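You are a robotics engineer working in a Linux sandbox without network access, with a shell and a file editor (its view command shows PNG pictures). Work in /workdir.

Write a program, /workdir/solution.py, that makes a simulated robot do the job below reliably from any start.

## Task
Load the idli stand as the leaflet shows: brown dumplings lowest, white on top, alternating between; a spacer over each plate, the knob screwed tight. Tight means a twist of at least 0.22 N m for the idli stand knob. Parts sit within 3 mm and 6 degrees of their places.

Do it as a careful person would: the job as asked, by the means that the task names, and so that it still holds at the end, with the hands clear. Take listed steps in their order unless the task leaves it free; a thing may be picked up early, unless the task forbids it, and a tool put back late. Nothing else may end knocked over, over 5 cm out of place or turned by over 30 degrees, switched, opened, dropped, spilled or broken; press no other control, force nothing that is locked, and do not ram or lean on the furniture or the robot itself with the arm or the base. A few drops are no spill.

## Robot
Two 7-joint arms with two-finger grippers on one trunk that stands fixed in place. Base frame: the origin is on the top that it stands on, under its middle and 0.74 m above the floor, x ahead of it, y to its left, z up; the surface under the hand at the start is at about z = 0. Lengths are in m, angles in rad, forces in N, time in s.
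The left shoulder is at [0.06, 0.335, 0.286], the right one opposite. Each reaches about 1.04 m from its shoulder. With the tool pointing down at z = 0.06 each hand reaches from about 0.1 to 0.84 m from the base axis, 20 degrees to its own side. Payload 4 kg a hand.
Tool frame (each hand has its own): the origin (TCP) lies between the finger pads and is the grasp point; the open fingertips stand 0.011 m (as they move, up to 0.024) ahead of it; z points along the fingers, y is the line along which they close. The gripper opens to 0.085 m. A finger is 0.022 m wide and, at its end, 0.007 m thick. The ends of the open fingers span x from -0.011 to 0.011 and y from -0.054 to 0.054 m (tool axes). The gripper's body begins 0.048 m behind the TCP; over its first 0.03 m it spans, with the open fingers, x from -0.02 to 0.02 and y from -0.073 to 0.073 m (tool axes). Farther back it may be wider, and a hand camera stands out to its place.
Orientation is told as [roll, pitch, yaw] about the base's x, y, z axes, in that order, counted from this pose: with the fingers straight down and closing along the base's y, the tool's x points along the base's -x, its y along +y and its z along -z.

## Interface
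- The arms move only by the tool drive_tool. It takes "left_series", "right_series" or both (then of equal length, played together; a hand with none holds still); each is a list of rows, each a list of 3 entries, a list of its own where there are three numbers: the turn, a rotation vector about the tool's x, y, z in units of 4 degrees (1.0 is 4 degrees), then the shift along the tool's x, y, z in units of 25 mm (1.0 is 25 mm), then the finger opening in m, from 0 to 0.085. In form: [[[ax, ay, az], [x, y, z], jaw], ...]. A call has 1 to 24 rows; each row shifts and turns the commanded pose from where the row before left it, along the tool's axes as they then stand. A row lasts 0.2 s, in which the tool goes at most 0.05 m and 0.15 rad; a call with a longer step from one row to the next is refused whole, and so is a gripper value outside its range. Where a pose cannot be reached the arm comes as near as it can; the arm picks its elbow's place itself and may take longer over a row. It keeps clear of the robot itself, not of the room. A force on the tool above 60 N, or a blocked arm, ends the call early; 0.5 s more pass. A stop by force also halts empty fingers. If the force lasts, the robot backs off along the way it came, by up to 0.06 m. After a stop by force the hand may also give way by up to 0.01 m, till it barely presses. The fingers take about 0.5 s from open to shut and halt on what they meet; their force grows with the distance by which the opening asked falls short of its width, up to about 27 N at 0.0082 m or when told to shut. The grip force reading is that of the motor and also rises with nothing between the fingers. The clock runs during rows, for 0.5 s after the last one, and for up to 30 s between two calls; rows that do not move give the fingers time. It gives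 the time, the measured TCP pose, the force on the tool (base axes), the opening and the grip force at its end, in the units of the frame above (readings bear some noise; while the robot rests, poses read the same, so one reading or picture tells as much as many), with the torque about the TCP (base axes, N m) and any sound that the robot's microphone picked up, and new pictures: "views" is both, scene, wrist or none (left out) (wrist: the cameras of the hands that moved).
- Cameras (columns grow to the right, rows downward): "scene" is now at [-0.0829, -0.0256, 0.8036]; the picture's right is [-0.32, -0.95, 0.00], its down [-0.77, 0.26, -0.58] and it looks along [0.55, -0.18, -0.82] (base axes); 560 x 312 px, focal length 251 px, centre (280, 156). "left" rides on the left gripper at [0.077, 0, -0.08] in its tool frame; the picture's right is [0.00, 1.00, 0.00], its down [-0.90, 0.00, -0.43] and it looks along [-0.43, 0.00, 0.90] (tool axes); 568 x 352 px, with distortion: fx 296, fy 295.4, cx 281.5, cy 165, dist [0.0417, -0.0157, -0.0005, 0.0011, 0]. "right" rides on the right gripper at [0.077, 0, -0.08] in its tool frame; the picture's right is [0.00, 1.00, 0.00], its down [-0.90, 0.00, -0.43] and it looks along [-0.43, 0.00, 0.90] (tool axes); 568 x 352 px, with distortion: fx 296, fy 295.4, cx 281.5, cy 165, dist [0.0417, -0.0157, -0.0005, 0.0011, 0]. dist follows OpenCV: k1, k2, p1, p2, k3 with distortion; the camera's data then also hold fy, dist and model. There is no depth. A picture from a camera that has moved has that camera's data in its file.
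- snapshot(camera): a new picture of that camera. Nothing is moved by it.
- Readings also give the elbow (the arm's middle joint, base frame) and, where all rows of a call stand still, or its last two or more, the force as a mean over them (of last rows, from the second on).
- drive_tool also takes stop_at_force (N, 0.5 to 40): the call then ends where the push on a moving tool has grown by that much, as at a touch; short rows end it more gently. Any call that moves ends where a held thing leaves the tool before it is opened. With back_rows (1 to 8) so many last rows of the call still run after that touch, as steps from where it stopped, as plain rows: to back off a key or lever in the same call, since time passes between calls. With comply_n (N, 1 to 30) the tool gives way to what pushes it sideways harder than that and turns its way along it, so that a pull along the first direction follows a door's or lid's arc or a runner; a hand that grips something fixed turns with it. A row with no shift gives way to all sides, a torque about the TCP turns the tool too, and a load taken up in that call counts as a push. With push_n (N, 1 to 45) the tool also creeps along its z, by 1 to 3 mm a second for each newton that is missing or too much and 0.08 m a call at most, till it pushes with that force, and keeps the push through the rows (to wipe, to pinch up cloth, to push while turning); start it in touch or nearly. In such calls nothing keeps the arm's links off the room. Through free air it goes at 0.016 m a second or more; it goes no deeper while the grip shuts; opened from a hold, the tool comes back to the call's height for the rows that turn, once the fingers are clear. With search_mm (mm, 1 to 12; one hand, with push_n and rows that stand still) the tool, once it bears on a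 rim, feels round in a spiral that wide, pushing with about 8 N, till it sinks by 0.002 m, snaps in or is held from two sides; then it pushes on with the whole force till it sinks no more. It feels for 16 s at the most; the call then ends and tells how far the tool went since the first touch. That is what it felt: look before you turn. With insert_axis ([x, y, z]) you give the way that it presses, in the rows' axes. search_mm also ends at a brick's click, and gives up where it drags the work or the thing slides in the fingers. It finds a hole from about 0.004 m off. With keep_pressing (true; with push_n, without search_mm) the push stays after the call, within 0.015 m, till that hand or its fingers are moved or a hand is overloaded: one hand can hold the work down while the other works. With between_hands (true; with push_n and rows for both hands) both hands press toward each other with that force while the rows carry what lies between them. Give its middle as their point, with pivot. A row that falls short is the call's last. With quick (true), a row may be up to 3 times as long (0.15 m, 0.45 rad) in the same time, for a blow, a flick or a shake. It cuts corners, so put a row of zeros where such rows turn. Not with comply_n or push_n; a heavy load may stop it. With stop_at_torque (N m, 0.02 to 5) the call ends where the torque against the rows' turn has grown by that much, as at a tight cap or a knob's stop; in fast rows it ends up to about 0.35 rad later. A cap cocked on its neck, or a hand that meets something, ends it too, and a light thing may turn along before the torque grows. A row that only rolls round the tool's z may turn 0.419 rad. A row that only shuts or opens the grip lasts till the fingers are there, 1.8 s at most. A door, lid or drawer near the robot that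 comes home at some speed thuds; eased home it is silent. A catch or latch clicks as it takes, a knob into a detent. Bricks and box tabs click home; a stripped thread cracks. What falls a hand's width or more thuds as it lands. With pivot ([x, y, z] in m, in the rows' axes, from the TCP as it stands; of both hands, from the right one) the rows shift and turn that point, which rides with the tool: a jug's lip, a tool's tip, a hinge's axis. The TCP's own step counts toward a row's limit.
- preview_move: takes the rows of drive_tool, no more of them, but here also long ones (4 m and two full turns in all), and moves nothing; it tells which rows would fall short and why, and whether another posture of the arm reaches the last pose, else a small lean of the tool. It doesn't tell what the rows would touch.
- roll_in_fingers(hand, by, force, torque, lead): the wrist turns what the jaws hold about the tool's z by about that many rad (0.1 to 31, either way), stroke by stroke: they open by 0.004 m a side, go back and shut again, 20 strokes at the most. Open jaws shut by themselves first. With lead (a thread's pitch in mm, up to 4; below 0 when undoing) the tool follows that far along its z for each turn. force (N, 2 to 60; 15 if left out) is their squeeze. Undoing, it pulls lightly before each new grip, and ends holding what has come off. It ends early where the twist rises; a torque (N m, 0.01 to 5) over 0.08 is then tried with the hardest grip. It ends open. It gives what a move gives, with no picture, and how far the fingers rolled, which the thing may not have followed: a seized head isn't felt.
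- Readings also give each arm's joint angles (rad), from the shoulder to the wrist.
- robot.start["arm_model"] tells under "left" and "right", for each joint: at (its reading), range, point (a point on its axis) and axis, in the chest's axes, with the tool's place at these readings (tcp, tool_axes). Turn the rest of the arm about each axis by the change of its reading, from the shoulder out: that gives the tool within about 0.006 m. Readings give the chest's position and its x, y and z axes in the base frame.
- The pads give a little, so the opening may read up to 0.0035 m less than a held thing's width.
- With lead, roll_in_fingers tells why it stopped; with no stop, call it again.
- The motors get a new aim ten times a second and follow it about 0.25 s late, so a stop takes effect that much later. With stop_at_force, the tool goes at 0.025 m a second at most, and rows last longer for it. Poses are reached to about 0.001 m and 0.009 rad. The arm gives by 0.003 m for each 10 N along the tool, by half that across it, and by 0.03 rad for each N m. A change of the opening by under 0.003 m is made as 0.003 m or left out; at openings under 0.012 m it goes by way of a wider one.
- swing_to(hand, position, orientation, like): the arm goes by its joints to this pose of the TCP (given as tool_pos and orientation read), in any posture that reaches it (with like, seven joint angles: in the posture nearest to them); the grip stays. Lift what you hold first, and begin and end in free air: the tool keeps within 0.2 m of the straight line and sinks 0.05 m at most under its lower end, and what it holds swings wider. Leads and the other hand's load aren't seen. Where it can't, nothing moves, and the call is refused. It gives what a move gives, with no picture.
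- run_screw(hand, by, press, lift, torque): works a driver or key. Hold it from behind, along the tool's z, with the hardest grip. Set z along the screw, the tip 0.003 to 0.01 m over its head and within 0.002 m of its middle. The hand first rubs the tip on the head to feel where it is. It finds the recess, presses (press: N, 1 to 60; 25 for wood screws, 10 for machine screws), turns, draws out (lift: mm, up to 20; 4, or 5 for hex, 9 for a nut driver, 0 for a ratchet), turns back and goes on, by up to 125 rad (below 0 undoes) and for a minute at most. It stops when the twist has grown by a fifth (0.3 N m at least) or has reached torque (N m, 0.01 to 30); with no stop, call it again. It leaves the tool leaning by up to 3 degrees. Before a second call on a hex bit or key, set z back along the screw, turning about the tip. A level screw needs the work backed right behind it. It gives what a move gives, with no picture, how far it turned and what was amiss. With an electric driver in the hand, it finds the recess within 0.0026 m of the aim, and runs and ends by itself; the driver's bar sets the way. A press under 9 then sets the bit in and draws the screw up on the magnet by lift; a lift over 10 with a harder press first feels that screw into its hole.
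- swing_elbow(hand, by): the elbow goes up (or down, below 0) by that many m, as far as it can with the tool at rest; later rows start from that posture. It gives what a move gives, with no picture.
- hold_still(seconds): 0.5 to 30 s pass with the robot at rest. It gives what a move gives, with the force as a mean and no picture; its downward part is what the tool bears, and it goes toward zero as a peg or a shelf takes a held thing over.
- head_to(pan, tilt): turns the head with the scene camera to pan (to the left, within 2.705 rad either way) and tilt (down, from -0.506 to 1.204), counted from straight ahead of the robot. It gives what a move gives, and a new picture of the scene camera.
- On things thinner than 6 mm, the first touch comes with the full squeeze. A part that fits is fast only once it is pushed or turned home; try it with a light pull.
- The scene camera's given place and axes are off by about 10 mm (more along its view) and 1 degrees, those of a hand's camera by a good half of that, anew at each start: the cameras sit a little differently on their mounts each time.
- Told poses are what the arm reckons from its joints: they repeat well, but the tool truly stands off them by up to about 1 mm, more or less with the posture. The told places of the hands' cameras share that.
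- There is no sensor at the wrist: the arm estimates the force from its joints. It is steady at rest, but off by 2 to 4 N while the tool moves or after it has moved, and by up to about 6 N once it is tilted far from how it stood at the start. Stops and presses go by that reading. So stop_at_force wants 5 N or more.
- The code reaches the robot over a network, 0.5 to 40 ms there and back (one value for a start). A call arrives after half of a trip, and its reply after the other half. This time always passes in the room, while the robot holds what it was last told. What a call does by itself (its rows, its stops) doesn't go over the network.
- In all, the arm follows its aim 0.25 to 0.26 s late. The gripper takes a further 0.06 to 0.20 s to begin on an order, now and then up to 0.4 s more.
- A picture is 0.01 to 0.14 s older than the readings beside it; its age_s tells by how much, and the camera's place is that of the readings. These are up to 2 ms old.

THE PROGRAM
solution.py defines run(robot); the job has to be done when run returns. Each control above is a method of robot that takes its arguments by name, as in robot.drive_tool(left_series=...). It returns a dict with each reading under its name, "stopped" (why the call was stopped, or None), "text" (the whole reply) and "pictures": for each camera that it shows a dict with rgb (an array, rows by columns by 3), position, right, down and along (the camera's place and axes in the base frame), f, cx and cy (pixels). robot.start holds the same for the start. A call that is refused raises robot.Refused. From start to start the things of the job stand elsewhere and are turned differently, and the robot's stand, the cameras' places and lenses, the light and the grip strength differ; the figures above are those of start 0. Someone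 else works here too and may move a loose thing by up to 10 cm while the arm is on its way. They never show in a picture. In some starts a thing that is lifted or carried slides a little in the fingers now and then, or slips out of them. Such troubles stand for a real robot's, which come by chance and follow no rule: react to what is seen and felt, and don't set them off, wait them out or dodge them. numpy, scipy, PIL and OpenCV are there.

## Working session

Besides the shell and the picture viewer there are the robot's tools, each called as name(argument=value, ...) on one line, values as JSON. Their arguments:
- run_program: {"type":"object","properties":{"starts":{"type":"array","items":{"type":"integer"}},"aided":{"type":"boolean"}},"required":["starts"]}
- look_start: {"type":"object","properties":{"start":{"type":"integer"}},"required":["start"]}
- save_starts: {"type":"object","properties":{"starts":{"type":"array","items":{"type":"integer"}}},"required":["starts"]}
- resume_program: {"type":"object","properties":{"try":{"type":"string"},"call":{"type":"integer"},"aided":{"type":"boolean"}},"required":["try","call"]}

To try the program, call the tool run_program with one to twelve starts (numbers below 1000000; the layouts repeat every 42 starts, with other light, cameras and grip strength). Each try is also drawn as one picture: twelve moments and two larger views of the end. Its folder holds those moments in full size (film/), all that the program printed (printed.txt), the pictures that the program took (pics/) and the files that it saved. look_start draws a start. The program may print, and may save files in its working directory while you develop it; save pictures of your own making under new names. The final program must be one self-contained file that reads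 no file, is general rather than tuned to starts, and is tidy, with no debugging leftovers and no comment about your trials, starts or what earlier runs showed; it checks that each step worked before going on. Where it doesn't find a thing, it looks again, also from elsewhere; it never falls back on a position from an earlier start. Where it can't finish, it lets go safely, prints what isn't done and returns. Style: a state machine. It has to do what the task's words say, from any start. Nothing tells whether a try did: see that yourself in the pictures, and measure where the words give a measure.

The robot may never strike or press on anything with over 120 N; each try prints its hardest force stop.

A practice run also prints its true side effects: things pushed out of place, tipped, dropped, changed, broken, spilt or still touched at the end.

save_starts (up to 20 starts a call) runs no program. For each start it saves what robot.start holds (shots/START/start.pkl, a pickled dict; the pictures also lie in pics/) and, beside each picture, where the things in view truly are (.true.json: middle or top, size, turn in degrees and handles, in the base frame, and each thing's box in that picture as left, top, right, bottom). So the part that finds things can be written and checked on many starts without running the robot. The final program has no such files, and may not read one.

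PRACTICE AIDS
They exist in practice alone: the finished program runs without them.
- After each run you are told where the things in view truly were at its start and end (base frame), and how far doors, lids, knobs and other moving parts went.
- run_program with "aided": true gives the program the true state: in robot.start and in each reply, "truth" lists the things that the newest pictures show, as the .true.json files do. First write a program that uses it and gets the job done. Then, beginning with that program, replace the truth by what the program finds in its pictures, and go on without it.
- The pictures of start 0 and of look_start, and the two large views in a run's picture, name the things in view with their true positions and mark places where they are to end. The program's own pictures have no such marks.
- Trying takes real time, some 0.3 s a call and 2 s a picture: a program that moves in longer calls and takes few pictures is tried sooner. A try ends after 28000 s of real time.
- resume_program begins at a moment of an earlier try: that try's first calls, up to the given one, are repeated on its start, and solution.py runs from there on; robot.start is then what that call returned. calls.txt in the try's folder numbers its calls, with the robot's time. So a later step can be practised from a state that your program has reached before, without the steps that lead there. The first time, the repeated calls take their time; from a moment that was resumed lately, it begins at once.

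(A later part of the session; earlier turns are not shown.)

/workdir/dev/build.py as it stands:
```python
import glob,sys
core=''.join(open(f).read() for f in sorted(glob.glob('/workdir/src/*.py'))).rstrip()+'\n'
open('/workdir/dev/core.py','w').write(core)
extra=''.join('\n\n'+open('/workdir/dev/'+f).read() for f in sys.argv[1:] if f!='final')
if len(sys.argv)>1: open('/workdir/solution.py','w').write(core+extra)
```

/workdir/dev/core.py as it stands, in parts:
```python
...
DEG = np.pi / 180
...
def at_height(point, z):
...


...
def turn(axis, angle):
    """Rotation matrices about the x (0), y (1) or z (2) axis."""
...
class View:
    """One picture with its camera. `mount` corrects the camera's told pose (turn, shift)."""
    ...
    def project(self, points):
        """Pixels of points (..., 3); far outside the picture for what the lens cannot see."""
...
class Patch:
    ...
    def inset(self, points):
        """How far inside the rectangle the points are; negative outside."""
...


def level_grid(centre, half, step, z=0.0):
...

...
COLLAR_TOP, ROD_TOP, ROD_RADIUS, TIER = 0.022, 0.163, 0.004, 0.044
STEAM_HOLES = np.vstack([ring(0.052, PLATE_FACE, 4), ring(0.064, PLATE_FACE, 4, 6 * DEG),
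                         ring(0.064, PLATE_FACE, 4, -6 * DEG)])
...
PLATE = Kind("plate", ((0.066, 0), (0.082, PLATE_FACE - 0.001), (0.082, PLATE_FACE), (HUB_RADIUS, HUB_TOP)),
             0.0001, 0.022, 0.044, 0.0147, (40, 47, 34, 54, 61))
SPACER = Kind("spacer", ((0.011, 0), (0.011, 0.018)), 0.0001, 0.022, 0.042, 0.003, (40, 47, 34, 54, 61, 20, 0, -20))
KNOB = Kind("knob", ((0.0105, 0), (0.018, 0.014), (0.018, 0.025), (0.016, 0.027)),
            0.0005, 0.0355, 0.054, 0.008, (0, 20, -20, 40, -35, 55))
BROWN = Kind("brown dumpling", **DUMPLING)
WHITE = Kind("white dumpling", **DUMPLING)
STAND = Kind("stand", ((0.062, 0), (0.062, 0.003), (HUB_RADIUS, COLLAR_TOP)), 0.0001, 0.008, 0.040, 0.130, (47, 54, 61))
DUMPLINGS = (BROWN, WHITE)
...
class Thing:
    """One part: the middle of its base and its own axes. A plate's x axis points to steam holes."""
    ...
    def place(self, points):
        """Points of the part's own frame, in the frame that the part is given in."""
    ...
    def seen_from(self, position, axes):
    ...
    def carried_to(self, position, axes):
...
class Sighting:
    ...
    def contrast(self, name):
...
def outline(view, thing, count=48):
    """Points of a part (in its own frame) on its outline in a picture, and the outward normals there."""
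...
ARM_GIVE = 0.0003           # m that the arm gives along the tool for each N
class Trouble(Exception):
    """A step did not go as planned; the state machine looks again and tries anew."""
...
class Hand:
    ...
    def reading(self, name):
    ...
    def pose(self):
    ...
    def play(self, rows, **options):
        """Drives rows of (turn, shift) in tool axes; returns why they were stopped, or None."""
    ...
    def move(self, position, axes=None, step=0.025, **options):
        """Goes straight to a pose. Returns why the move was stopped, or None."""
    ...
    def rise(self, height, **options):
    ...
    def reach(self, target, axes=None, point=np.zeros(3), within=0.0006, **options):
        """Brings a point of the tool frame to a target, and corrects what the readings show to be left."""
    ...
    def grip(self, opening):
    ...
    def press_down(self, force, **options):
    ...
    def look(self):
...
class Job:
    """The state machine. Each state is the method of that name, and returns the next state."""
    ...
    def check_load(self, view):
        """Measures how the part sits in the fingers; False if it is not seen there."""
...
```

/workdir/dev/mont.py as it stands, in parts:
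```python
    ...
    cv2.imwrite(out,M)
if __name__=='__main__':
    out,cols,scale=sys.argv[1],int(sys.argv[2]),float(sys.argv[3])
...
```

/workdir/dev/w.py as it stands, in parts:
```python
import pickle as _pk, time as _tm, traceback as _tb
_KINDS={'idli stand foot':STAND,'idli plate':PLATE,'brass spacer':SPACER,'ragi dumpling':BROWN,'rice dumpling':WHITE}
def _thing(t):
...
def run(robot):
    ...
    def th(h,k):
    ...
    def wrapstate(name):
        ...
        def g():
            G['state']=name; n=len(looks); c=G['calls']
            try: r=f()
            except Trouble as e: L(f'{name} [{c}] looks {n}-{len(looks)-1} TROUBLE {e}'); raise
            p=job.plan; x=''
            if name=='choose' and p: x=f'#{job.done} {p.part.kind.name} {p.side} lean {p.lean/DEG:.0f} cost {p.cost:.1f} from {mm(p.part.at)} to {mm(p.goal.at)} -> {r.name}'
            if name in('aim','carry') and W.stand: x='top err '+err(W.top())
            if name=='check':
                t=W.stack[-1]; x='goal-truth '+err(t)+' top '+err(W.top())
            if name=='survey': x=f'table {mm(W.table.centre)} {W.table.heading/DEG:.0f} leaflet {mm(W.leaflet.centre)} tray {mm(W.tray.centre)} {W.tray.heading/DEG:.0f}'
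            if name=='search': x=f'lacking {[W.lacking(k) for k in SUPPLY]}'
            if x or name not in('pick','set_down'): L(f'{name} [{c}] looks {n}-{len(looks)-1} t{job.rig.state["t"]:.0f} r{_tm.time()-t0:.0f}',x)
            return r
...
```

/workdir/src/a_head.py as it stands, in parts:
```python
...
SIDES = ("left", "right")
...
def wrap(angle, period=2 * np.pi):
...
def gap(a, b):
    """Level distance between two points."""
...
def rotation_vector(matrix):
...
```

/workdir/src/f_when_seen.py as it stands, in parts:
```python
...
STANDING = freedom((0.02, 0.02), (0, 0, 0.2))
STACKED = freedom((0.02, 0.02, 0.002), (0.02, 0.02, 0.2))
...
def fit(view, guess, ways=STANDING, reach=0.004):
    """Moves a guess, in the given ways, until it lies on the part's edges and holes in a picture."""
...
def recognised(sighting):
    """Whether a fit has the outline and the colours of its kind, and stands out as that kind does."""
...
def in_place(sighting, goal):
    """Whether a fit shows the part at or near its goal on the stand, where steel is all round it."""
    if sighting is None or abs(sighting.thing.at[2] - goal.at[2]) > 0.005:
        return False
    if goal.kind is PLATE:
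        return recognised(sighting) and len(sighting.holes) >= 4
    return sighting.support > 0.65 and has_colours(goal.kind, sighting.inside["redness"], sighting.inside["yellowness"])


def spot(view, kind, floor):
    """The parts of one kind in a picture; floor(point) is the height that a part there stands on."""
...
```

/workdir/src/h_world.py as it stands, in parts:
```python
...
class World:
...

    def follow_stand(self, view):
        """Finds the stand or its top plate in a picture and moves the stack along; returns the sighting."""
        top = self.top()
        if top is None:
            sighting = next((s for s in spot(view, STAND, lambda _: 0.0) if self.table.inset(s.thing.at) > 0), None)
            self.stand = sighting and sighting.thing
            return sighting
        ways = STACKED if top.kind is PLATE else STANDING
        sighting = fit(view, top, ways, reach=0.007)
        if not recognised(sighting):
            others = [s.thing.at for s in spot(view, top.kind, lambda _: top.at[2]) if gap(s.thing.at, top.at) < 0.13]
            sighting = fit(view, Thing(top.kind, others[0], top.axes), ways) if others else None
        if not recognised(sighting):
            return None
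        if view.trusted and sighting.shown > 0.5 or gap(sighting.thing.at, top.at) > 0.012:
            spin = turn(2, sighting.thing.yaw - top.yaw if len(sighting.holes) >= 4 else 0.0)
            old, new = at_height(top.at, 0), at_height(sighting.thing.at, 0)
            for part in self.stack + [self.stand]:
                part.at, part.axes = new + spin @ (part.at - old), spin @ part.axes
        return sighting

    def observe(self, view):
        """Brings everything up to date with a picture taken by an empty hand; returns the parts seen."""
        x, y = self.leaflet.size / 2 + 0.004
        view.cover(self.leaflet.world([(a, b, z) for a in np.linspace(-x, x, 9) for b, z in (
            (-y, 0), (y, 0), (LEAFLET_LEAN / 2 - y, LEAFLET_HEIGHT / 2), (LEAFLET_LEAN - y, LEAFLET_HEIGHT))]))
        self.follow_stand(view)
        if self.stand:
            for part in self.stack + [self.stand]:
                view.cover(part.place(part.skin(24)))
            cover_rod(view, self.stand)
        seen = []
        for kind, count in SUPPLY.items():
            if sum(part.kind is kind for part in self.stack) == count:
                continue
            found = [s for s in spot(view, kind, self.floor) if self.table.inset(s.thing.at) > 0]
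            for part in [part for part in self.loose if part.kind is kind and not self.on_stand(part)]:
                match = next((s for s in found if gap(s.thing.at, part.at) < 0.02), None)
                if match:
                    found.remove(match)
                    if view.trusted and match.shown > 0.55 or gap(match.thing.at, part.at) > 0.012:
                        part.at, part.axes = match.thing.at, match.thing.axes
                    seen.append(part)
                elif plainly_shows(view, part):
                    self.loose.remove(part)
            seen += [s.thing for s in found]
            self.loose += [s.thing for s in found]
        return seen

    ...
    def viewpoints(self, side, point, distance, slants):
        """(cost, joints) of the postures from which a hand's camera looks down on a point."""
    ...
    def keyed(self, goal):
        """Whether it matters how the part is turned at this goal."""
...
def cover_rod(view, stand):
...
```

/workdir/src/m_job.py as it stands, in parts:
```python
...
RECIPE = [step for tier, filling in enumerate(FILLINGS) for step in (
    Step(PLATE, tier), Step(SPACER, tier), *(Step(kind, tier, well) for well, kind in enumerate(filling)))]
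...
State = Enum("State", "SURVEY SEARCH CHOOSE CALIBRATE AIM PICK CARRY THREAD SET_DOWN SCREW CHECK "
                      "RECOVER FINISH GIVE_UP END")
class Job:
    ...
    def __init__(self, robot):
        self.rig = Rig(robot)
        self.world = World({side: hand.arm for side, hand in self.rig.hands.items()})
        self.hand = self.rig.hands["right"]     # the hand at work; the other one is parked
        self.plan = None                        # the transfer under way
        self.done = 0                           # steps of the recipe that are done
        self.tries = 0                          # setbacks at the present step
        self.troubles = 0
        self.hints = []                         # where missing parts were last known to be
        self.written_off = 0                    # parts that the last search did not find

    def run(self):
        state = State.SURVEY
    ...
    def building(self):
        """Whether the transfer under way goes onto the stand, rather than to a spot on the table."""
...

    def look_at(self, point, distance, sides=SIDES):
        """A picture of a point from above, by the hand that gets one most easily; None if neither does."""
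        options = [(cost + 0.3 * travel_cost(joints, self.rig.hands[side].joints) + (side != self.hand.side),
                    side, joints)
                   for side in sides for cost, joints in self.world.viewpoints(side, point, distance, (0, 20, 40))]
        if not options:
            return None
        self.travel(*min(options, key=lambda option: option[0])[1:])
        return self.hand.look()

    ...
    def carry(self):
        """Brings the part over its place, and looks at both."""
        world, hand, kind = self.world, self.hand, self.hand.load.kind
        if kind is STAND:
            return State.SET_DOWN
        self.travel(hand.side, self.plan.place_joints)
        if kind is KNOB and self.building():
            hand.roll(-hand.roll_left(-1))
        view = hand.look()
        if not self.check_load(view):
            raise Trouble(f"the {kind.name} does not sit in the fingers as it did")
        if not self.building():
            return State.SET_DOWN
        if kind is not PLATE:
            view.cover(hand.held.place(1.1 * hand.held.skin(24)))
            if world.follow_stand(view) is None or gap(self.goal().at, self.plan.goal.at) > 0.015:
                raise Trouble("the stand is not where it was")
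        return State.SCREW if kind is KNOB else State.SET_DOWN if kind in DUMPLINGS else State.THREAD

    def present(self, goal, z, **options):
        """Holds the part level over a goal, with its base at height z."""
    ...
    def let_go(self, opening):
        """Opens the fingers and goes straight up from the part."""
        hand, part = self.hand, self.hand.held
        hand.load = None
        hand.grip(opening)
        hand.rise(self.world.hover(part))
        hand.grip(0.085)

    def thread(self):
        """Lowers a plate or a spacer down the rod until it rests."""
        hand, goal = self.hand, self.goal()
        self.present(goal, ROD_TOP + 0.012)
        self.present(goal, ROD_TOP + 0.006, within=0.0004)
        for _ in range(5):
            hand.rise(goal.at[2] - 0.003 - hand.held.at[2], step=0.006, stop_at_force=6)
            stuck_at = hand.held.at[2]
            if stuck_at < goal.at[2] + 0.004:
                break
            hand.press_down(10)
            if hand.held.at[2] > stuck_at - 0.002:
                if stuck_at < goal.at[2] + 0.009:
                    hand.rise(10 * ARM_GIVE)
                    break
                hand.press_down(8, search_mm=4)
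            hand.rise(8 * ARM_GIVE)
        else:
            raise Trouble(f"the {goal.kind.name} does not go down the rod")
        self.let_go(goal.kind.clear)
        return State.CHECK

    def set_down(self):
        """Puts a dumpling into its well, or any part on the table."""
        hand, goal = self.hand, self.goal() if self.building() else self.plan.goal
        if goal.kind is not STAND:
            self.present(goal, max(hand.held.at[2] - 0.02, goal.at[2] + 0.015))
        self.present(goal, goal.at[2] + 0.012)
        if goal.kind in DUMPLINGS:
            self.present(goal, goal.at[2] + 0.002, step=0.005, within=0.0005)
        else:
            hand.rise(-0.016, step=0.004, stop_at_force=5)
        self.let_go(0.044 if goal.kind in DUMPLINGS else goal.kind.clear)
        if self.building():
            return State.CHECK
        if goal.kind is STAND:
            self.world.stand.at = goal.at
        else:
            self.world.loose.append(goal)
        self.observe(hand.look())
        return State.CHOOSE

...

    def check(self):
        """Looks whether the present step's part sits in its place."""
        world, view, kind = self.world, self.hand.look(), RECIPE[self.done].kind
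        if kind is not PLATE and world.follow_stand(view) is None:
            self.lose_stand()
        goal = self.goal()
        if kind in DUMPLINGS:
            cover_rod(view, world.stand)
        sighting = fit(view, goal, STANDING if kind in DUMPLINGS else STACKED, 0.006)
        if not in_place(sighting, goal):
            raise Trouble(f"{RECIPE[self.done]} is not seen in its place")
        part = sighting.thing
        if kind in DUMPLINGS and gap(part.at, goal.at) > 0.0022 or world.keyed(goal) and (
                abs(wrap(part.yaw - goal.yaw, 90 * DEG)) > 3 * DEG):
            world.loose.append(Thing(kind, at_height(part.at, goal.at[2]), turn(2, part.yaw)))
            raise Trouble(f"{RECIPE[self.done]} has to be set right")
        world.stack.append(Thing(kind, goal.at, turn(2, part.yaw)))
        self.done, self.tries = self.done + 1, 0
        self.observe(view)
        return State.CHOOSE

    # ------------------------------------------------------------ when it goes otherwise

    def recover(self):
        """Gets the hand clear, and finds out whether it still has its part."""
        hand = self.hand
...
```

```bash
cd /workdir; cat > dev/lk.py <<'EOF'
import pickle, sys, glob
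sys.path.insert(0,'/workdir/dev')
from core import *
from mont import mont
np.set_printoptions(precision=1,suppress=True,linewidth=200)
KINDS={k.name:k for k in (PLATE,SPACER,KNOB,BROWN,WHITE,STAND)}
TK={'idli stand foot':STAND,'idli plate':PLATE,'brass spacer':SPACER,'ragi dumpling':BROWN,'rice dumpling':WHITE}
def mm(v): return (np.asarray(v)*1e3).round(1)
def looks(run):
    return pickle.load(open(glob.glob(f'/workdir/runs/{run:03d}_*/looks.pkl')[0],'rb'))
def view(l):
    v=View(dict(l['pic'],rgb=cv2.imdecode(l['pic']['rgb'],-1)),l['mount']); v.hidden=cv2.imdecode(l['hidden'],-1); return v
def things(l): return [Thing(KINDS[n],a,x) for n,a,x,s in l['things']]
def held(l): return l['load'] and Thing(KINDS[l['load'][0]],*l['load'][1:]).carried_to(*l['pose'])
def truth(l):
    out=[]
    for t in l['truth'] or []:
        if t['name'] in TK:
            k=TK[t['name']]; th=Thing(k,at_height(t['centre'],0 if k is STAND else t['centre'][2]-k.height/2),turn(2,np.radians(t['yaw']))); th.raw=t; out.append(th)
    return out
def draw(v,ths,scale=2,col=(255,0,0),img=None,dim=True):
    if img is None:
        img=v.rgb.copy()
        if dim: img[v.hidden>0]=(img[v.hidden>0]*0.75).astype(np.uint8)
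        img=cv2.resize(img,None,fx=scale,fy=scale,interpolation=cv2.INTER_CUBIC)
    for t in ths:
        if t is None: continue
        p,n=outline(v,t)
        for q in (v.project(t.place(p))+0.5)*scale-0.5: cv2.circle(img,tuple(np.round(q).astype(int).tolist()),1,col,-1)
        if t.kind is PLATE:
            for q in (v.project(t.place(STEAM_HOLES))+0.5)*scale-0.5: cv2.circle(img,tuple(np.round(q).astype(int).tolist()),5,col,1)
    return img
def show(ls,idx,out='/workdir/dev/m1.png',cols=2,scale=1.4,marks=True):
    ims=[]
    for i in idx:
        l=ls[i]; v=view(l)
        im=draw(v,(things(l)+[held(l)]) if marks else [],scale,dim=marks)
        cv2.putText(im,f"{i} {l['state']} #{l['done']}",(5,18),0,0.6,(0,0,255),2); ims.append(im)
    while len(ims)%cols: ims.append(np.zeros_like(ims[0]))
    cv2.imwrite(out,np.vstack([np.hstack(ims[i:i+cols]) for i in range(0,len(ims),cols)])[...,::-1])
def desc(s):
    return s and f"{s.thing.kind.name} at {mm(s.thing.at)} yaw {s.thing.yaw/DEG:.1f} tilt {s.thing.tilt/DEG:.1f} shown {s.shown:.2f} sup {s.support:.2f} holes {len(s.holes)} in {[round(x,2) for x in s.inside.values()]} dl {s.contrast('light'):.2f} dw {s.contrast('warmth'):.2f}"
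if __name__=='__main__':
    ls=looks(int(sys.argv[1])); idx=[int(a) for a in sys.argv[2:] if a.isdigit()]
    show(ls,idx,cols=min(len(idx),2 if len(idx)<5 else 3),scale=1.4 if len(idx)<5 else 1,marks='raw' not in sys.argv)
EOF
python3 dev/lk.py 24 14 15 16 17; cd dev; python3 -c "
from lk import *
ls=looks(24)
for i in (14,15,16,17):
    l=ls[i]; print(i,mm(l['pose'][0]),[(t.kind.name,(t.at*1e3).round(2).tolist()) for t in things(l) if t.kind is STAND],[(t.kind.name,t.raw['centre'],t.raw['yaw'],t.raw['tilt']) for t in truth(l) if t.kind in(STAND,PLATE)], held(l) and mm(held(l).at))
"
```

```text
14 [519.9 171.2 227.1] [('stand', [514.59, 179.5, 0.0])] [('stand', [0.51, 0.181, 0.081], -88.0, 0), ('plate', [0.787, 0.114, 0.013], -48.0, 0), ('plate', [0.66, -0.135, 0.013], -153.0, 0), ('plate', [0.902, -0.175, 0.013], -4.0, 0)] None
15 [785.9 103.9 129.3] [('stand', [509.96, 180.96, 0.0])] [('stand', [0.51, 0.181, 0.081], -88.0, 0), ('plate', [0.787, 0.114, 0.013], -48.0, 0), ('plate', [0.66, -0.135, 0.013], -153.0, 0), ('plate', [0.902, -0.175, 0.013], -4.0, 0)] None
16 [519.7 171.  226.2] [('stand', [509.96, 180.96, 0.0])] [('stand', [0.51, 0.181, 0.081], -88.0, 0), ('plate', [0.514, 0.181, 0.2], 12.0, 0), ('plate', [0.66, -0.135, 0.013], -153.0, 0), ('plate', [0.902, -0.175, 0.013], -4.0, 0)] [514.4 180.2 187.8]
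17 [521.8 164.2 227.9] [('stand', [509.96, 180.96, 0.0])] [('stand', [0.518, 0.175, 0.081], -88.0, 0), ('plate', [0.518, 0.175, 0.035], 11.0, 0), ('plate', [0.66, -0.135, 0.013], -153.0, 0), ('plate', [0.902, -0.175, 0.013], -4.0, 0)] None
```

View /workdir/dev/m1.png

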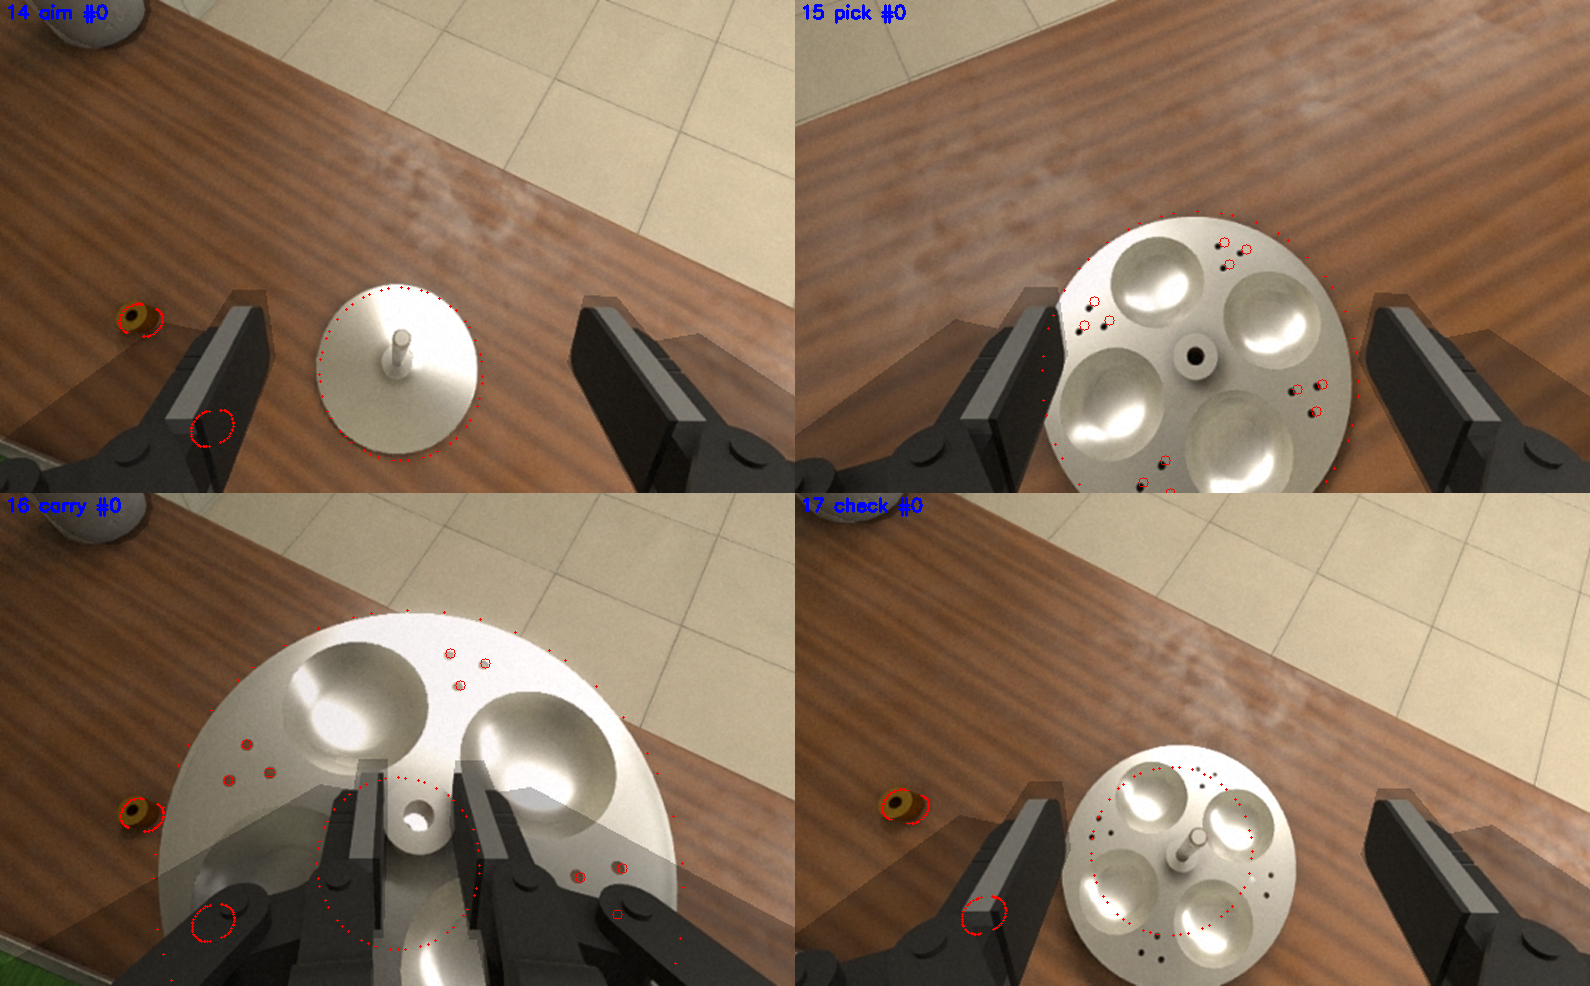

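```bash
cd /workdir; cat > dev/x2.py <<'EOF'
import pickle
def run(robot):
    np.set_printoptions(precision=2,suppress=True,linewidth=200)
    log=open('log.txt','w',buffering=1)
    job=Job(robot); h=job.rig.hands['right']; job.hand=h
    h.mount=np.r_[np.array([-0.02,0.15,-1.04])*DEG,-0.0075,0.0035,0.0001]
    h.opening=0.0
    h.load=Thing(PLATE,np.array([0.5144,0.1802,0.1878]),turn(2,12*DEG)).seen_from(*h.pose)
    print('before',h.held.at*1e3,file=log)
    print(job.check_load(h.look()),h.held.at*1e3,h.held.axes[:,2]/DEG,file=log)
    goal=np.array([0.50996,0.18096,0]); axes=h.pose[1]
    h.reach(at_height(goal,ROD_TOP+0.012),axes,h.load.at)
    pics=[]
    offs=sorted([(i,j) for i in range(-3,4) for j in range(-3,4) if i*i+j*j<=10],key=lambda o:-(o[0]**2+o[1]**2))
    for i,j in offs:
        t=at_height(goal,ROD_TOP+0.004)+np.array([i,j,0])*0.0005
        h.move(t-axes@h.load.at,axes)
        a=(h.held.at-goal)*1e3; tl=h.held.axes[:2,2]/DEG
        if (i,j) in ((0,0),(3,0),(0,3),(-3,0),(0,-3)): pics.append(h.look().picture)
        s=h.rise(-0.010,step=0.005,stop_at_force=5)
        b=(h.held.at-goal)*1e3
        print((i/2,j/2),a,tl,'->',b,'STOP' if s else 'in',h.reading('ft_force'),file=log)
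        h.move(at_height(h.pose[0],(t-axes@h.load.at)[2]+0.001),axes)
    r=robot.snapshot(camera='scene')
    print([(t['name'],t['centre']) for t in r['truth'] if 'stand' in t['name']],file=log)
    pickle.dump(pics,open('pics.pkl','wb'))
EOF
python3 dev/build.py x2.py
```

```text
(no output)
```

resume_program(try="024_start4", call=51, aided=true)

```text
start 4: the program ran to its end; ended at 225 s after 120 calls; force stops 0; side effects: idli plate0 is still touched; picture: runs/025_start4/film.png
truly, at the start (base frame, m): idli stand foot middle [0.51, 0.181, 0.081], turned -88.0 degrees; idli plate middle [0.787, 0.114, 0.013], turned -48.0 degrees; brass spacer middle [0.505, -0.085, 0.009], turned -104.0 degrees; ragi dumpling middle [0.37, -0.027, 0.021], turned -169.0 degrees; ragi dumpling middle [0.316, -0.107, 0.021], turned -132.0 degrees; ragi dumpling middle [0.262, -0.186, 0.021], turned -95.0 degrees; ragi dumpling middle [0.17, -0.065, 0.021], turned -58.0 degrees; idli plate middle [0.66, -0.135, 0.013], turned -153.0 degrees; brass spacer middle [0.319, 0.109, 0.009], turned -108.0 degrees; ragi dumpling middle [0.396, -0.16, 0.021], turned -21.0 degrees; rice dumpling middle [0.303, -0.04, 0.021], turned 16.0 degrees; ragi dumpling middle [0.25, -0.119, 0.021], turned 53.0 degrees; rice dumpling middle [0.196, -0.199, 0.021], turned 90.0 degrees; idli plate middle [0.902, -0.175, 0.013], turned -4.0 degrees; brass spacer middle [0.418, 0.073, 0.009], turned 87.0 degrees; rice dumpling middle [0.383, -0.094, 0.021], turned 127.0 degrees
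truly, at the end (base frame, m): idli stand foot middle [0.509, 0.182, 0.081], turned -88.0 degrees; idli plate middle [0.509, 0.182, 0.183], turned 12.0 degrees; brass spacer middle [0.505, -0.085, 0.009], turned -104.0 degrees; ragi dumpling middle [0.37, -0.027, 0.021], turned -169.0 degrees; ragi dumpling middle [0.316, -0.107, 0.021], turned -132.0 degrees; ragi dumpling middle [0.262, -0.186, 0.021], turned -95.0 degrees; ragi dumpling middle [0.17, -0.065, 0.021], turned -58.0 degrees; idli plate middle [0.66, -0.135, 0.013], turned -153.0 degrees; brass spacer middle [0.319, 0.109, 0.009], turned -108.0 degrees; ragi dumpling middle [0.396, -0.16, 0.021], turned -21.0 degrees; rice dumpling middle [0.303, -0.04, 0.021], turned 16.0 degrees; ragi dumpling middle [0.25, -0.119, 0.021], turned 53.0 degrees; rice dumpling middle [0.196, -0.199, 0.021], turned 90.0 degrees; idli plate middle [0.902, -0.175, 0.013], turned -4.0 degrees; brass spacer middle [0.418, 0.073, 0.009], turned 87.0 degrees; rice dumpling middle [0.383, -0.094, 0.021], turned 127.0 degrees
```

```bash
cd /workdir; cat runs/025_start4/log.txt
```

```text
before [514.4 180.2 187.8]
True [514.   180.17 185.59] [ 0.25 -0.7  57.29]
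(-1.5, -0.5) [ -2.03  -0.98 168.59] [ 0.22 -0.72] -> [ -1.77  -0.65 160.91] in [-0.6 -1.1  3.1]
(-1.5, 0.5) [ -1.6    0.24 167.87] [ 0.16 -0.62] -> [ -1.3    0.64 160.77] STOP [-1.1 -1.5  1.1]
(-0.5, -1.5) [ -0.5   -1.76 167.27] [ 0.16 -0.62] -> [ -0.48  -1.39 156.47] in [ 0.7 -0.6 -1.5]
(-0.5, 1.5) [ -1.46   1.31 166.97] [ 0.23 -0.58] -> [ -1.2    1.64 160.49] in [-1.  -1.5  2.4]
(0.5, -1.5) [ -0.05  -1.88 166.67] [ 0.23 -0.58] -> [ -0.    -1.56 156.27] in [-0.9 -0.9 -2.5]
(0.5, 1.5) [ -0.6    1.94 166.87] [ 0.16 -0.62] -> [ -0.49   1.85 160.87] STOP [ 0.3 -1.  -0.8]
(1.5, -0.5) [  1.8   -0.56 167.07] [ 0.16 -0.62] -> [  2.11  -0.35 160.67] STOP [ 0.1 -0.1 -1.4]
(1.5, 0.5) [  0.55   1.02 166.07] [ 0.23 -0.58] -> [  1.11   0.95 160.57] STOP [-0.3 -1.4 -1. ]
(-1.5, 0.0) [ -1.48   0.08 167.13] [ 0.41 -0.81] -> [ -1.45  -0.61 160.73] STOP [-0.6 -2.1 -0.4]
(0.0, -1.5) [ -0.08  -1.32 166.73] [ 0.41 -0.81] -> [ -0.08  -1.42 156.83] in [-0.6 -0.2 -1.7]
(0.0, 1.5) [ -0.15   2.29 166.93] [ 0.37 -0.83] -> [ -0.25   2.49 160.83] STOP [-0.2 -2.1  0.6]
(1.5, 0.0) [  0.72  -0.22 166.83] [ 0.41 -0.81] -> [  0.52  -0.92 159.53] STOP [-0.8 -2.  -1.2]
(-1.0, -1.0) [ -0.39  -0.14 166.75] [ 0.17 -0.49] -> [ -0.57  -0.62 157.33] in [-0.5 -1.8 -0.9]
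(-1.0, 1.0) [ -0.11   1.95 166.75] [ 0.17 -0.49] -> [ -0.04   2.28 160.57] in [-0.7 -1.1  2.7]
(1.0, -1.0) [  1.85  -0.22 167.65] [ 0.1  -0.52] -> [  2.06   0.48 160.77] in [-0.6 -0.6  2.3]
(1.0, 1.0) [  0.47   0.58 163.66] [ 0.2  -0.53] -> [  0.46   1.01 160.79] STOP [ 0.2 -0.7  0.3]
(-1.0, -0.5) [ -0.86  -0.73 166.77] [ 0.09 -0.66] -> [ -0.64  -0.62 156.47] in [ 0.3 -1.1 -1.7]
(-1.0, 0.5) [ -1.24   0.68 167.07] [ 0.09 -0.66] -> [ -0.84   1.38 160.77] STOP [-0.2 -1.3  0.5]
(-0.5, -1.0) [ -0.7   -2.22 166.3 ] [ 0.32 -0.66] -> [ -0.75  -1.38 156.87] in [ 0.2 -2.6 -1.6]
(-0.5, 1.0) [ -1.06   0.11 166.57] [ 0.26 -0.57] -> [ -0.57  -0.54 156.06] in [ 0.4 -3.  -2.8]
(0.5, -1.0) [ -0.69  -1.21 166.77] [ 0.3  -0.55] -> [ -0.19  -1.11 157.07] in [-1.9 -0.9 -1.2]
(0.5, 1.0) [  0.01   0.59 165.97] [ 0.3  -0.55] -> [ -0.14   0.91 160.69] in [-1.1 -2.4  2.3]
(1.0, -0.5) [  0.35  -0.58 167.17] [ 0.23 -0.58] -> [  0.11  -0.51 156.97] in [ 0.  -1.1 -1.2]
(1.0, 0.5) [  0.34   0.51 167.07] [ 0.26 -0.57] -> [  0.28   0.48 160.17] STOP [-0.1 -2.2 -0.7]
(-1.0, 0.0) [ -1.7   -0.02 167.1 ] [ 0.32 -0.66] -> [ -1.09  -0.04 157.75] in [ 1.8 -2.8 -2.3]
(0.0, -1.0) [  0.37  -0.84 167.1 ] [ 0.35 -0.65] -> [ -0.03  -0.64 157.  ] in [-0.2 -0.4 -1.9]
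(0.0, 1.0) [  0.01   1.19 167.69] [ 0.29 -0.68] -> [ -0.36   0.95 160.  ] in [-1.  -2.2  2.6]
(1.0, 0.0) [  0.87   0.03 167.87] [ 0.23 -0.58] -> [  0.24   0.15 157.68] in [-0.3 -2.3 -1.3]
(-0.5, -0.5) [ -0.6   -0.12 167.5 ] [ 0.32 -0.66] -> [ -1.17   0.2  157.49] in [ 0.3 -1.4 -1.2]
(-0.5, 0.5) [ -0.87   0.81 167.27] [ 0.26 -0.57] -> [ -0.92   0.84 158.05] in [ 0.7 -2.4 -1.9]
(0.5, -0.5) [ -0.56   0.91 167.37] [ 0.26 -0.57] -> [ -0.9    0.98 158.  ] in [-1.  -0.6 -1. ]
(0.5, 0.5) [ -0.03   1.66 167.4 ] [ 0.35 -0.65] -> [ -0.1    0.89 157.95] in [-0.2 -0.8 -1.8]
(-0.5, 0.0) [ -1.35   1.32 167.47] [ 0.23 -0.58] -> [ -1.29   1.29 156.57] in [-0.6 -1.8 -1.4]
(0.0, -0.5) [ -1.5    0.98 167.4 ] [ 0.32 -0.66] -> [ -1.2    0.88 157.9 ] in [ 0.6 -1.  -1. ]
(0.0, 0.5) [ -1.39   2.19 168.07] [ 0.3  -0.55] -> [ -1.34   2.61 160.69] in [ 0.  -0.4  1.8]
(0.5, 0.0) [  0.57  -0.84 164.  ] [ 0.35 -0.65] -> [  0.67  -0.24 160.6 ] STOP [-0.3 -1.1 -0.6]
(0.0, 0.0) [ -0.73  -0.74 166.5 ] [ 0.35 -0.65] -> [ -0.03  -0.04 157.1 ] in [-0.7 -1.5 -1.1]
[('idli stand foot', [0.509, 0.182, 0.081])]
```

```bash
cd /workdir; cat > dev/x3.py <<'EOF'
def run(robot):
    np.set_printoptions(precision=2,suppress=True,linewidth=200)
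    log=open('log.txt','w',buffering=1)
    job=Job(robot); h=job.rig.hands['right']; h.opening=0.0
    p0,R0=h.pose
    def rep(tag): print(tag,'base',(h.pose[0]-p0)*1e3,'tool',(h.pose[0]-p0)@R0*1e3,'rot',rotation_vector(h.pose[1]@R0.T)/DEG,file=log)
    print(p0,R0,file=log)
    Z=np.zeros(3)
    for k in range(3): h.play([(Z,Z)]); rep('zero')
    for k in range(10): h.play([(Z,np.array([0.0003,0,0])@R0)]); rep('x+0.3')
    for k in range(8): h.play([(Z,np.array([0,0.0003,0]))]); rep('ty+0.3')
    for k in range(8): h.play([(Z,np.array([0,0,0.004])@R0)]); rep('z+4')
    for k in range(8): h.play([(Z,np.array([0,0,-0.004])@R0)],stop_at_force=6); rep('z-4 sf')
    for k in range(8): h.play([(np.array([0,0.2*DEG,0]),Z)]); rep('ry0.2')
EOF
python3 dev/build.py x3.py
```

```text
(no output)
```

resume_program(try="024_start4", call=51)

```text
start 4: the program ran to its end; ended at 152 s after 45 calls; force stops 0; side effects: idli plate0 is still touched; picture: runs/026_start4/film.png
truly, at the start (base frame, m): idli stand foot middle [0.51, 0.181, 0.081], turned -88.0 degrees; idli plate middle [0.787, 0.114, 0.013], turned -48.0 degrees; brass spacer middle [0.505, -0.085, 0.009], turned -104.0 degrees; ragi dumpling middle [0.37, -0.027, 0.021], turned -169.0 degrees; ragi dumpling middle [0.316, -0.107, 0.021], turned -132.0 degrees; ragi dumpling middle [0.262, -0.186, 0.021], turned -95.0 degrees; ragi dumpling middle [0.17, -0.065, 0.021], turned -58.0 degrees; idli plate middle [0.66, -0.135, 0.013], turned -153.0 degrees; brass spacer middle [0.319, 0.109, 0.009], turned -108.0 degrees; ragi dumpling middle [0.396, -0.16, 0.021], turned -21.0 degrees; rice dumpling middle [0.303, -0.04, 0.021], turned 16.0 degrees; ragi dumpling middle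 [0.25, -0.119, 0.021], turned 53.0 degrees; rice dumpling middle [0.196, -0.199, 0.021], turned 90.0 degrees; idli plate middle [0.902, -0.175, 0.013], turned -4.0 degrees; brass spacer middle [0.418, 0.073, 0.009], turned 87.0 degrees; rice dumpling middle [0.383, -0.094, 0.021], turned 127.0 degrees
truly, at the end (base frame, m): idli stand foot middle [0.51, 0.181, 0.081], turned -88.0 degrees; idli plate middle [0.518, 0.183, 0.201], turned 12.0 degrees; brass spacer middle [0.505, -0.085, 0.009], turned -104.0 degrees; ragi dumpling middle [0.37, -0.027, 0.021], turned -169.0 degrees; ragi dumpling middle [0.316, -0.107, 0.021], turned -132.0 degrees; ragi dumpling middle [0.262, -0.186, 0.021], turned -95.0 degrees; ragi dumpling middle [0.17, -0.065, 0.021], turned -58.0 degrees; idli plate middle [0.66, -0.135, 0.013], turned -153.0 degrees; brass spacer middle [0.319, 0.109, 0.009], turned -108.0 degrees; ragi dumpling middle [0.396, -0.16, 0.021], turned -21.0 degrees; rice dumpling middle [0.303, -0.04, 0.021], turned 16.0 degrees; ragi dumpling middle [0.25, -0.119, 0.021], turned 53.0 degrees; rice dumpling middle [0.196, -0.199, 0.021], turned 90.0 degrees; idli plate middle [0.902, -0.175, 0.013], turned -4.0 degrees; brass spacer middle [0.418, 0.073, 0.009], turned 87.0 degrees; rice dumpling middle [0.383, -0.094, 0.021], turned 127.0 degrees
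```

```bash
cd /workdir; cat runs/026_start4/log.txt
```

```text
[0.52 0.17 0.23] [[-0.34  0.87 -0.37]
 [ 0.59  0.5   0.64]
 [ 0.73 -0.   -0.68]]
zero base [-0.2  0.2  0.5] tool [ 0.55 -0.07 -0.14] rot [ 0.04 -0.07 -0.08]
zero base [-0.2  0.2  0.5] tool [ 0.55 -0.07 -0.14] rot [ 0.04 -0.07 -0.08]
zero base [-0.2  0.2  0.4] tool [ 0.48 -0.07 -0.07] rot [ 0.04 -0.07 -0.08]
x+0.3 base [-0.2  0.2  0.4] tool [ 0.48 -0.07 -0.07] rot [ 0.04 -0.07 -0.08]
x+0.3 base [-0.2  0.2  0.4] tool [ 0.48 -0.07 -0.07] rot [ 0.04 -0.07 -0.08]
x+0.3 base [0.8 0.2 1.1] tool [ 0.65  0.79 -0.91] rot [ 0.04 -0.07 -0.08]
x+0.3 base [0.7 0.2 1.2] tool [ 0.76  0.7  -0.95] rot [ 0.04 -0.07 -0.08]
x+0.3 base [1.8 0.1 0.7] tool [-0.04  1.61 -1.07] rot [ 0.04 -0.07 -0.08]
x+0.3 base [1.8 0.1 0.8] tool [ 0.04  1.61 -1.14] rot [ 0.04 -0.07 -0.08]
x+0.3 base [1.8 0.1 0.8] tool [ 0.04  1.61 -1.14] rot [ 0.04 -0.07 -0.08]
x+0.3 base [1.8 0.1 0.8] tool [ 0.04  1.61 -1.14] rot [ 0.04 -0.07 -0.08]
x+0.3 base [2.4 0.3 0.1] tool [-0.56  2.23 -0.76] rot [ 0.04 -0.07 -0.08]
x+0.3 base [2.4 0.3 0.3] tool [-0.42  2.23 -0.9 ] rot [ 0.04 -0.07 -0.08]
ty+0.3 base [3.6 0.3 0.9] tool [-0.38  3.27 -1.74] rot [ 0.04 -0.07 -0.08]
ty+0.3 base [3.5 0.4 0.7] tool [-0.44  3.23 -1.51] rot [ 0.04 -0.07 -0.08]
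ty+0.3 base [3.5 0.4 0.8] tool [-0.36  3.23 -1.58] rot [ 0.04 -0.07 -0.08]
ty+0.3 base [3.5 0.4 0.8] tool [-0.36  3.23 -1.58] rot [ 0.04 -0.07 -0.08]
ty+0.3 base [4.6 0.4 0.4] tool [-1.03  4.18 -1.71] rot [ 0.04 -0.07 -0.08]
ty+0.3 base [4.5 0.5 0.5] tool [-0.86  4.15 -1.68] rot [ 0.04 -0.07 -0.08]
ty+0.3 base [4.6 0.4 0.5] tool [-0.95  4.18 -1.78] rot [ 0.04 -0.07 -0.08]
ty+0.3 base [ 4.9  1.3 -0.3] tool [-1.11  4.89 -0.77] rot [0. 0. 0.]
z+4 base [5.1 1.1 4.7] tool [ 2.37  4.96 -4.37] rot [ 0.04 -0.07 -0.03]
z+4 base [5.1 1.4 8.6] tool [ 5.41  5.11 -6.83] rot [ 0.08 -0.13 -0.11]
z+4 base [ 5.2  1.5 12.6] tool [ 8.37  5.24 -9.52] rot [ 0.08 -0.13 -0.11]
z+4 base [ 5.1  1.5 16.6] tool [ 11.34   5.14 -12.2 ] rot [ 0.04 -0.07 -0.08]
z+4 base [ 4.6  1.2 20.6] tool [ 14.27   4.56 -14.92] rot [ 0.04 -0.07  0.03]
z+4 base [ 4.9  1.5 24.8] tool [ 17.42   4.96 -17.69] rot [ 0.04 -0.07  0.03]
z+4 base [ 4.6  1.6 29. ] tool [ 20.67   4.74 -20.37] rot [ 0.08 -0.13 -0.05]
z+4 base [ 4.9  0.3 32.6] tool [ 22.44   4.35 -23.76] rot [ 0.08 -0.13 -0.05]
z-4 sf base [ 4.8  0.7 28.7] tool [ 19.85   4.47 -20.82] rot [0. 0. 0.]
z-4 sf base [ 5.5  1.1 24.5] tool [ 16.77   5.28 -17.97] rot [ 0.04 -0.07 -0.08]
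z-4 sf base [ 5.1  1.4 20.2] tool [ 13.92   5.09 -14.71] rot [0. 0. 0.]
z-4 sf base [ 5.   1.4 16.6] tool [ 11.31   5.01 -12.22] rot [ 0.04 -0.07 -0.08]
z-4 sf base [ 5.3  1.5 12.6] tool [ 8.34  5.32 -9.55] rot [ 0.04 -0.07 -0.08]
z-4 sf base [5.1 1.4 8.6] tool [ 5.41  5.11 -6.83] rot [0. 0. 0.]
z-4 sf base [5.2 1.4 4.5] tool [ 2.37  5.2  -4.08] rot [0. 0. 0.]
z-4 sf base [5.3 0.7 1. ] tool [-0.65  4.94 -2.18] rot [ 0.04 -0.07 -0.08]
ry0.2 base [5.1 0.7 0.5] tool [-0.95  4.77 -1.77] rot [ 0.04 -0.07 -0.08]
ry0.2 base [5.1 0.7 0.6] tool [-0.87  4.77 -1.84] rot [ 0.04 -0.07 -0.08]
ry0.2 base [5.  0.8 0.9] tool [-0.56  4.73 -1.94] rot [ 0.52 -0.1  -0.09]
ry0.2 base [5.  0.6 1.2] tool [-0.46  4.63 -2.27] rot [ 0.52 -0.1  -0.09]
ry0.2 base [5.1 0.7 0.9] tool [-0.65  4.77 -2.04] rot [ 0.44  0.39 -0.1 ]
ry0.2 base [5.  0.9 0.1] tool [-1.09  4.78 -1.33] rot [ 1.02  0.41 -0.06]
ry0.2 base [5.1 0.7 1. ] tool [-0.58  4.77 -2.11] rot [ 0.92  0.35 -0.05]
ry0.2 base [5.1 0.7 0.9] tool [-0.65  4.77 -2.04] rot [ 0.92  0.35 -0.05]
```

```bash
cd /workdir; python3 - <<'EOF'
import re
def sub(path, old, new):
    s=open(path).read(); assert s.count(old)==1,(path,old,s.count(old)); open(path,'w').write(s.replace(old,new))
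J='src/m_job.py'
s=open(J).read()
a=s.index('    def thread(self):'); b=s.index('    def set_down(self):')
s=s[:a]+'''    def feel_for_rod(self, goal):
        """Dabs the held part at the rod's top, each time where the rod is likeliest, until it slips over it."""
        hand = self.hand
        offsets = level_grid((0, 0), 0.004, 0.00025)
        chance = 1 / (1 + (np.linalg.norm(offsets, axis=-1) / 0.0015) ** 2) ** 2
        for _ in range(24):
            best = offsets.reshape(-1, 3)[ndimage.gaussian_filter(chance, 2, mode="constant").argmax()]
            self.present(Thing(goal.kind, goal.at + best, goal.axes), ROD_TOP + 0.005, within=0.0006)
            hand.rise(-0.02, step=0.004, stop_at_force=5)
            if hand.held.at[2] < ROD_TOP - 0.008:
                return
            miss = np.linalg.norm(offsets - at_height(hand.held.at - goal.at, 0), axis=-1)
            chance *= 1 - 0.9 * np.exp(-(miss / 0.0008) ** 4)
            hand.rise(0.007)
        raise Trouble(f"the {goal.kind.name} does not find the rod")

    def thread(self):
        """Lowers a plate or a spacer down the rod until it rests."""
        hand, goal = self.hand, self.goal()
        self.feel_for_rod(goal)
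        for _ in range(6):
            hand.rise(goal.at[2] - 0.006 - hand.held.at[2], step=0.006, stop_at_force=6)
            stuck_at = hand.held.at[2]
            if stuck_at < goal.at[2] + 0.003:
                break
            hand.press_down(10)
            sunk = stuck_at - hand.held.at[2]
            hand.rise(10 * ARM_GIVE)
            if sunk < 0.003:
                if stuck_at < goal.at[2] + 0.009:
                    break
                hand.rise(0.004)
        else:
            raise Trouble(f"the {goal.kind.name} does not go down the rod")
        self.let_go(goal.kind.clear)
        return State.CHECK

'''+s[b:]
a=s.index('    def check(self):'); b=s.index('    # ------------------------------------------------------------ when it goes otherwise')
s=s[:a]+'''    def sight_goal(self, view):
        """The present step's part at its place in a picture, or None."""
        world, kind = self.world, RECIPE[self.done].kind
        if kind is PLATE:
            return world.follow_stand(view, self.goal())
        if world.follow_stand(view) is None:
            return None
        if kind in DUMPLINGS:
            cover_rod(view, world.stand)
        goal = self.goal()
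        sighting = fit(view, goal, STANDING if kind in DUMPLINGS else STACKED, 0.006)
        return sighting if in_place(sighting, goal) else None

    def check(self):
        """Looks whether the present step's part sits in its place; from elsewhere too, if it does not show."""
        world, kind = self.world, RECIPE[self.done].kind
        self.unsure = False
        views = chain([self.hand.look()], (self.look_at(self.goal().at, distance, [self.hand.side], slants)
                                           for distance, slants in ((0.24, (20, 0)), (0.32, (40, 20)))))
        for view in filter(None, views):
            sighting = self.sight_goal(view)
            if sighting:
                break
        else:
            raise Trouble(f"{RECIPE[self.done]} is not seen in its place")
        part, goal = sighting.thing, self.goal()
        if kind in DUMPLINGS and gap(part.at, goal.at) > 0.0022 or world.keyed(goal) and (
                abs(wrap(part.yaw - goal.yaw, 90 * DEG)) > 3 * DEG):
            world.loose.append(Thing(kind, at_height(part.at, goal.at[2]), turn(2, part.yaw)))
            raise Trouble(f"{RECIPE[self.done]} has to be set right")
        world.stack.append(Thing(kind, goal.at, turn(2, part.yaw)))
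        self.done, self.tries = self.done + 1, 0
        self.observe(view)
        return State.CHOOSE

'''+s[b:]
open(J,'w').write(s)
sub(J,'''    def look_at(self, point, distance, sides=SIDES):''','''    def look_at(self, point, distance, sides=SIDES, slants=(0, 20, 40)):''')
sub(J,'''viewpoints(side, point, distance, (0, 20, 40))]''','''viewpoints(side, point, distance, slants)]''')
sub(J,'''        self.written_off = 0                    # parts that the last search did not find
''','''        self.written_off = 0                    # parts that the last search did not find
        self.unsure = False                     # whether a part went to the stand and has not been checked
''')
sub(J,'''        if not self.building():
            return State.SET_DOWN
        if kind is not PLATE:''','''        if not self.building():
            return State.SET_DOWN
        self.unsure = True
        if kind is not PLATE:''')
sub(J,'''        hand.grip(0.085)
        return State.CHOOSE

    def finish''','''        hand.grip(0.085)
        return State.CHECK if self.unsure else State.CHOOSE

    def finish''')
W='src/h_world.py'
s=open(W).read()
a=s.index('    def follow_stand(self, view):'); b=s.index('    def observe(self, view):')
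s=s[:a]+'''    def follow_stand(self, view, new_plate=None):
        """Finds the stand, its top plate or one just put on, and moves the stack along; returns the sighting."""
        top = new_plate or self.top()
        if top is None:
            sighting = next((s for s in spot(view, STAND, lambda _: 0.0) if self.table.inset(s.thing.at) > 0), None)
            self.stand = sighting and sighting.thing
            return sighting
        ways = STACKED if top.kind is PLATE else STANDING
        sighting = fit(view, top, ways, reach=0.007)
        if not in_place(sighting, top):
            others = [s.thing.at for s in spot(view, top.kind, lambda _: top.at[2]) if gap(s.thing.at, top.at) < 0.13]
            sighting = fit(view, Thing(top.kind, others[0], top.axes), ways) if others else None
        if not in_place(sighting, top):
            return None
        if view.trusted and sighting.shown > 0.5 or gap(sighting.thing.at, top.at) > 0.012:
            spin = turn(2, sighting.thing.yaw - top.yaw if sighting.holes and not new_plate else 0.0)
            old, new = at_height(top.at, 0), at_height(sighting.thing.at, 0)
            for part in self.stack + [self.stand]:
                part.at, part.axes = new + spin @ (part.at - old), spin @ part.axes
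        return sighting

'''+s[b:]
open(W,'w').write(s)
sub('src/f_when_seen.py','''    if goal.kind is PLATE:
        return recognised(sighting) and len(sighting.holes) >= 4
''','''    if goal.kind in (PLATE, STAND):
        return recognised(sighting) and (goal.kind is STAND or len(sighting.holes) >= 4)
''')
sub('dev/w.py',"""            if name=='check':
""","""            if name=='thread': x='plate/spacer '+str(mm(job.hand.pose[0]))
            if name=='check':
""")
EOF
python3 dev/build.py w.py
```

```text
(no output)
```

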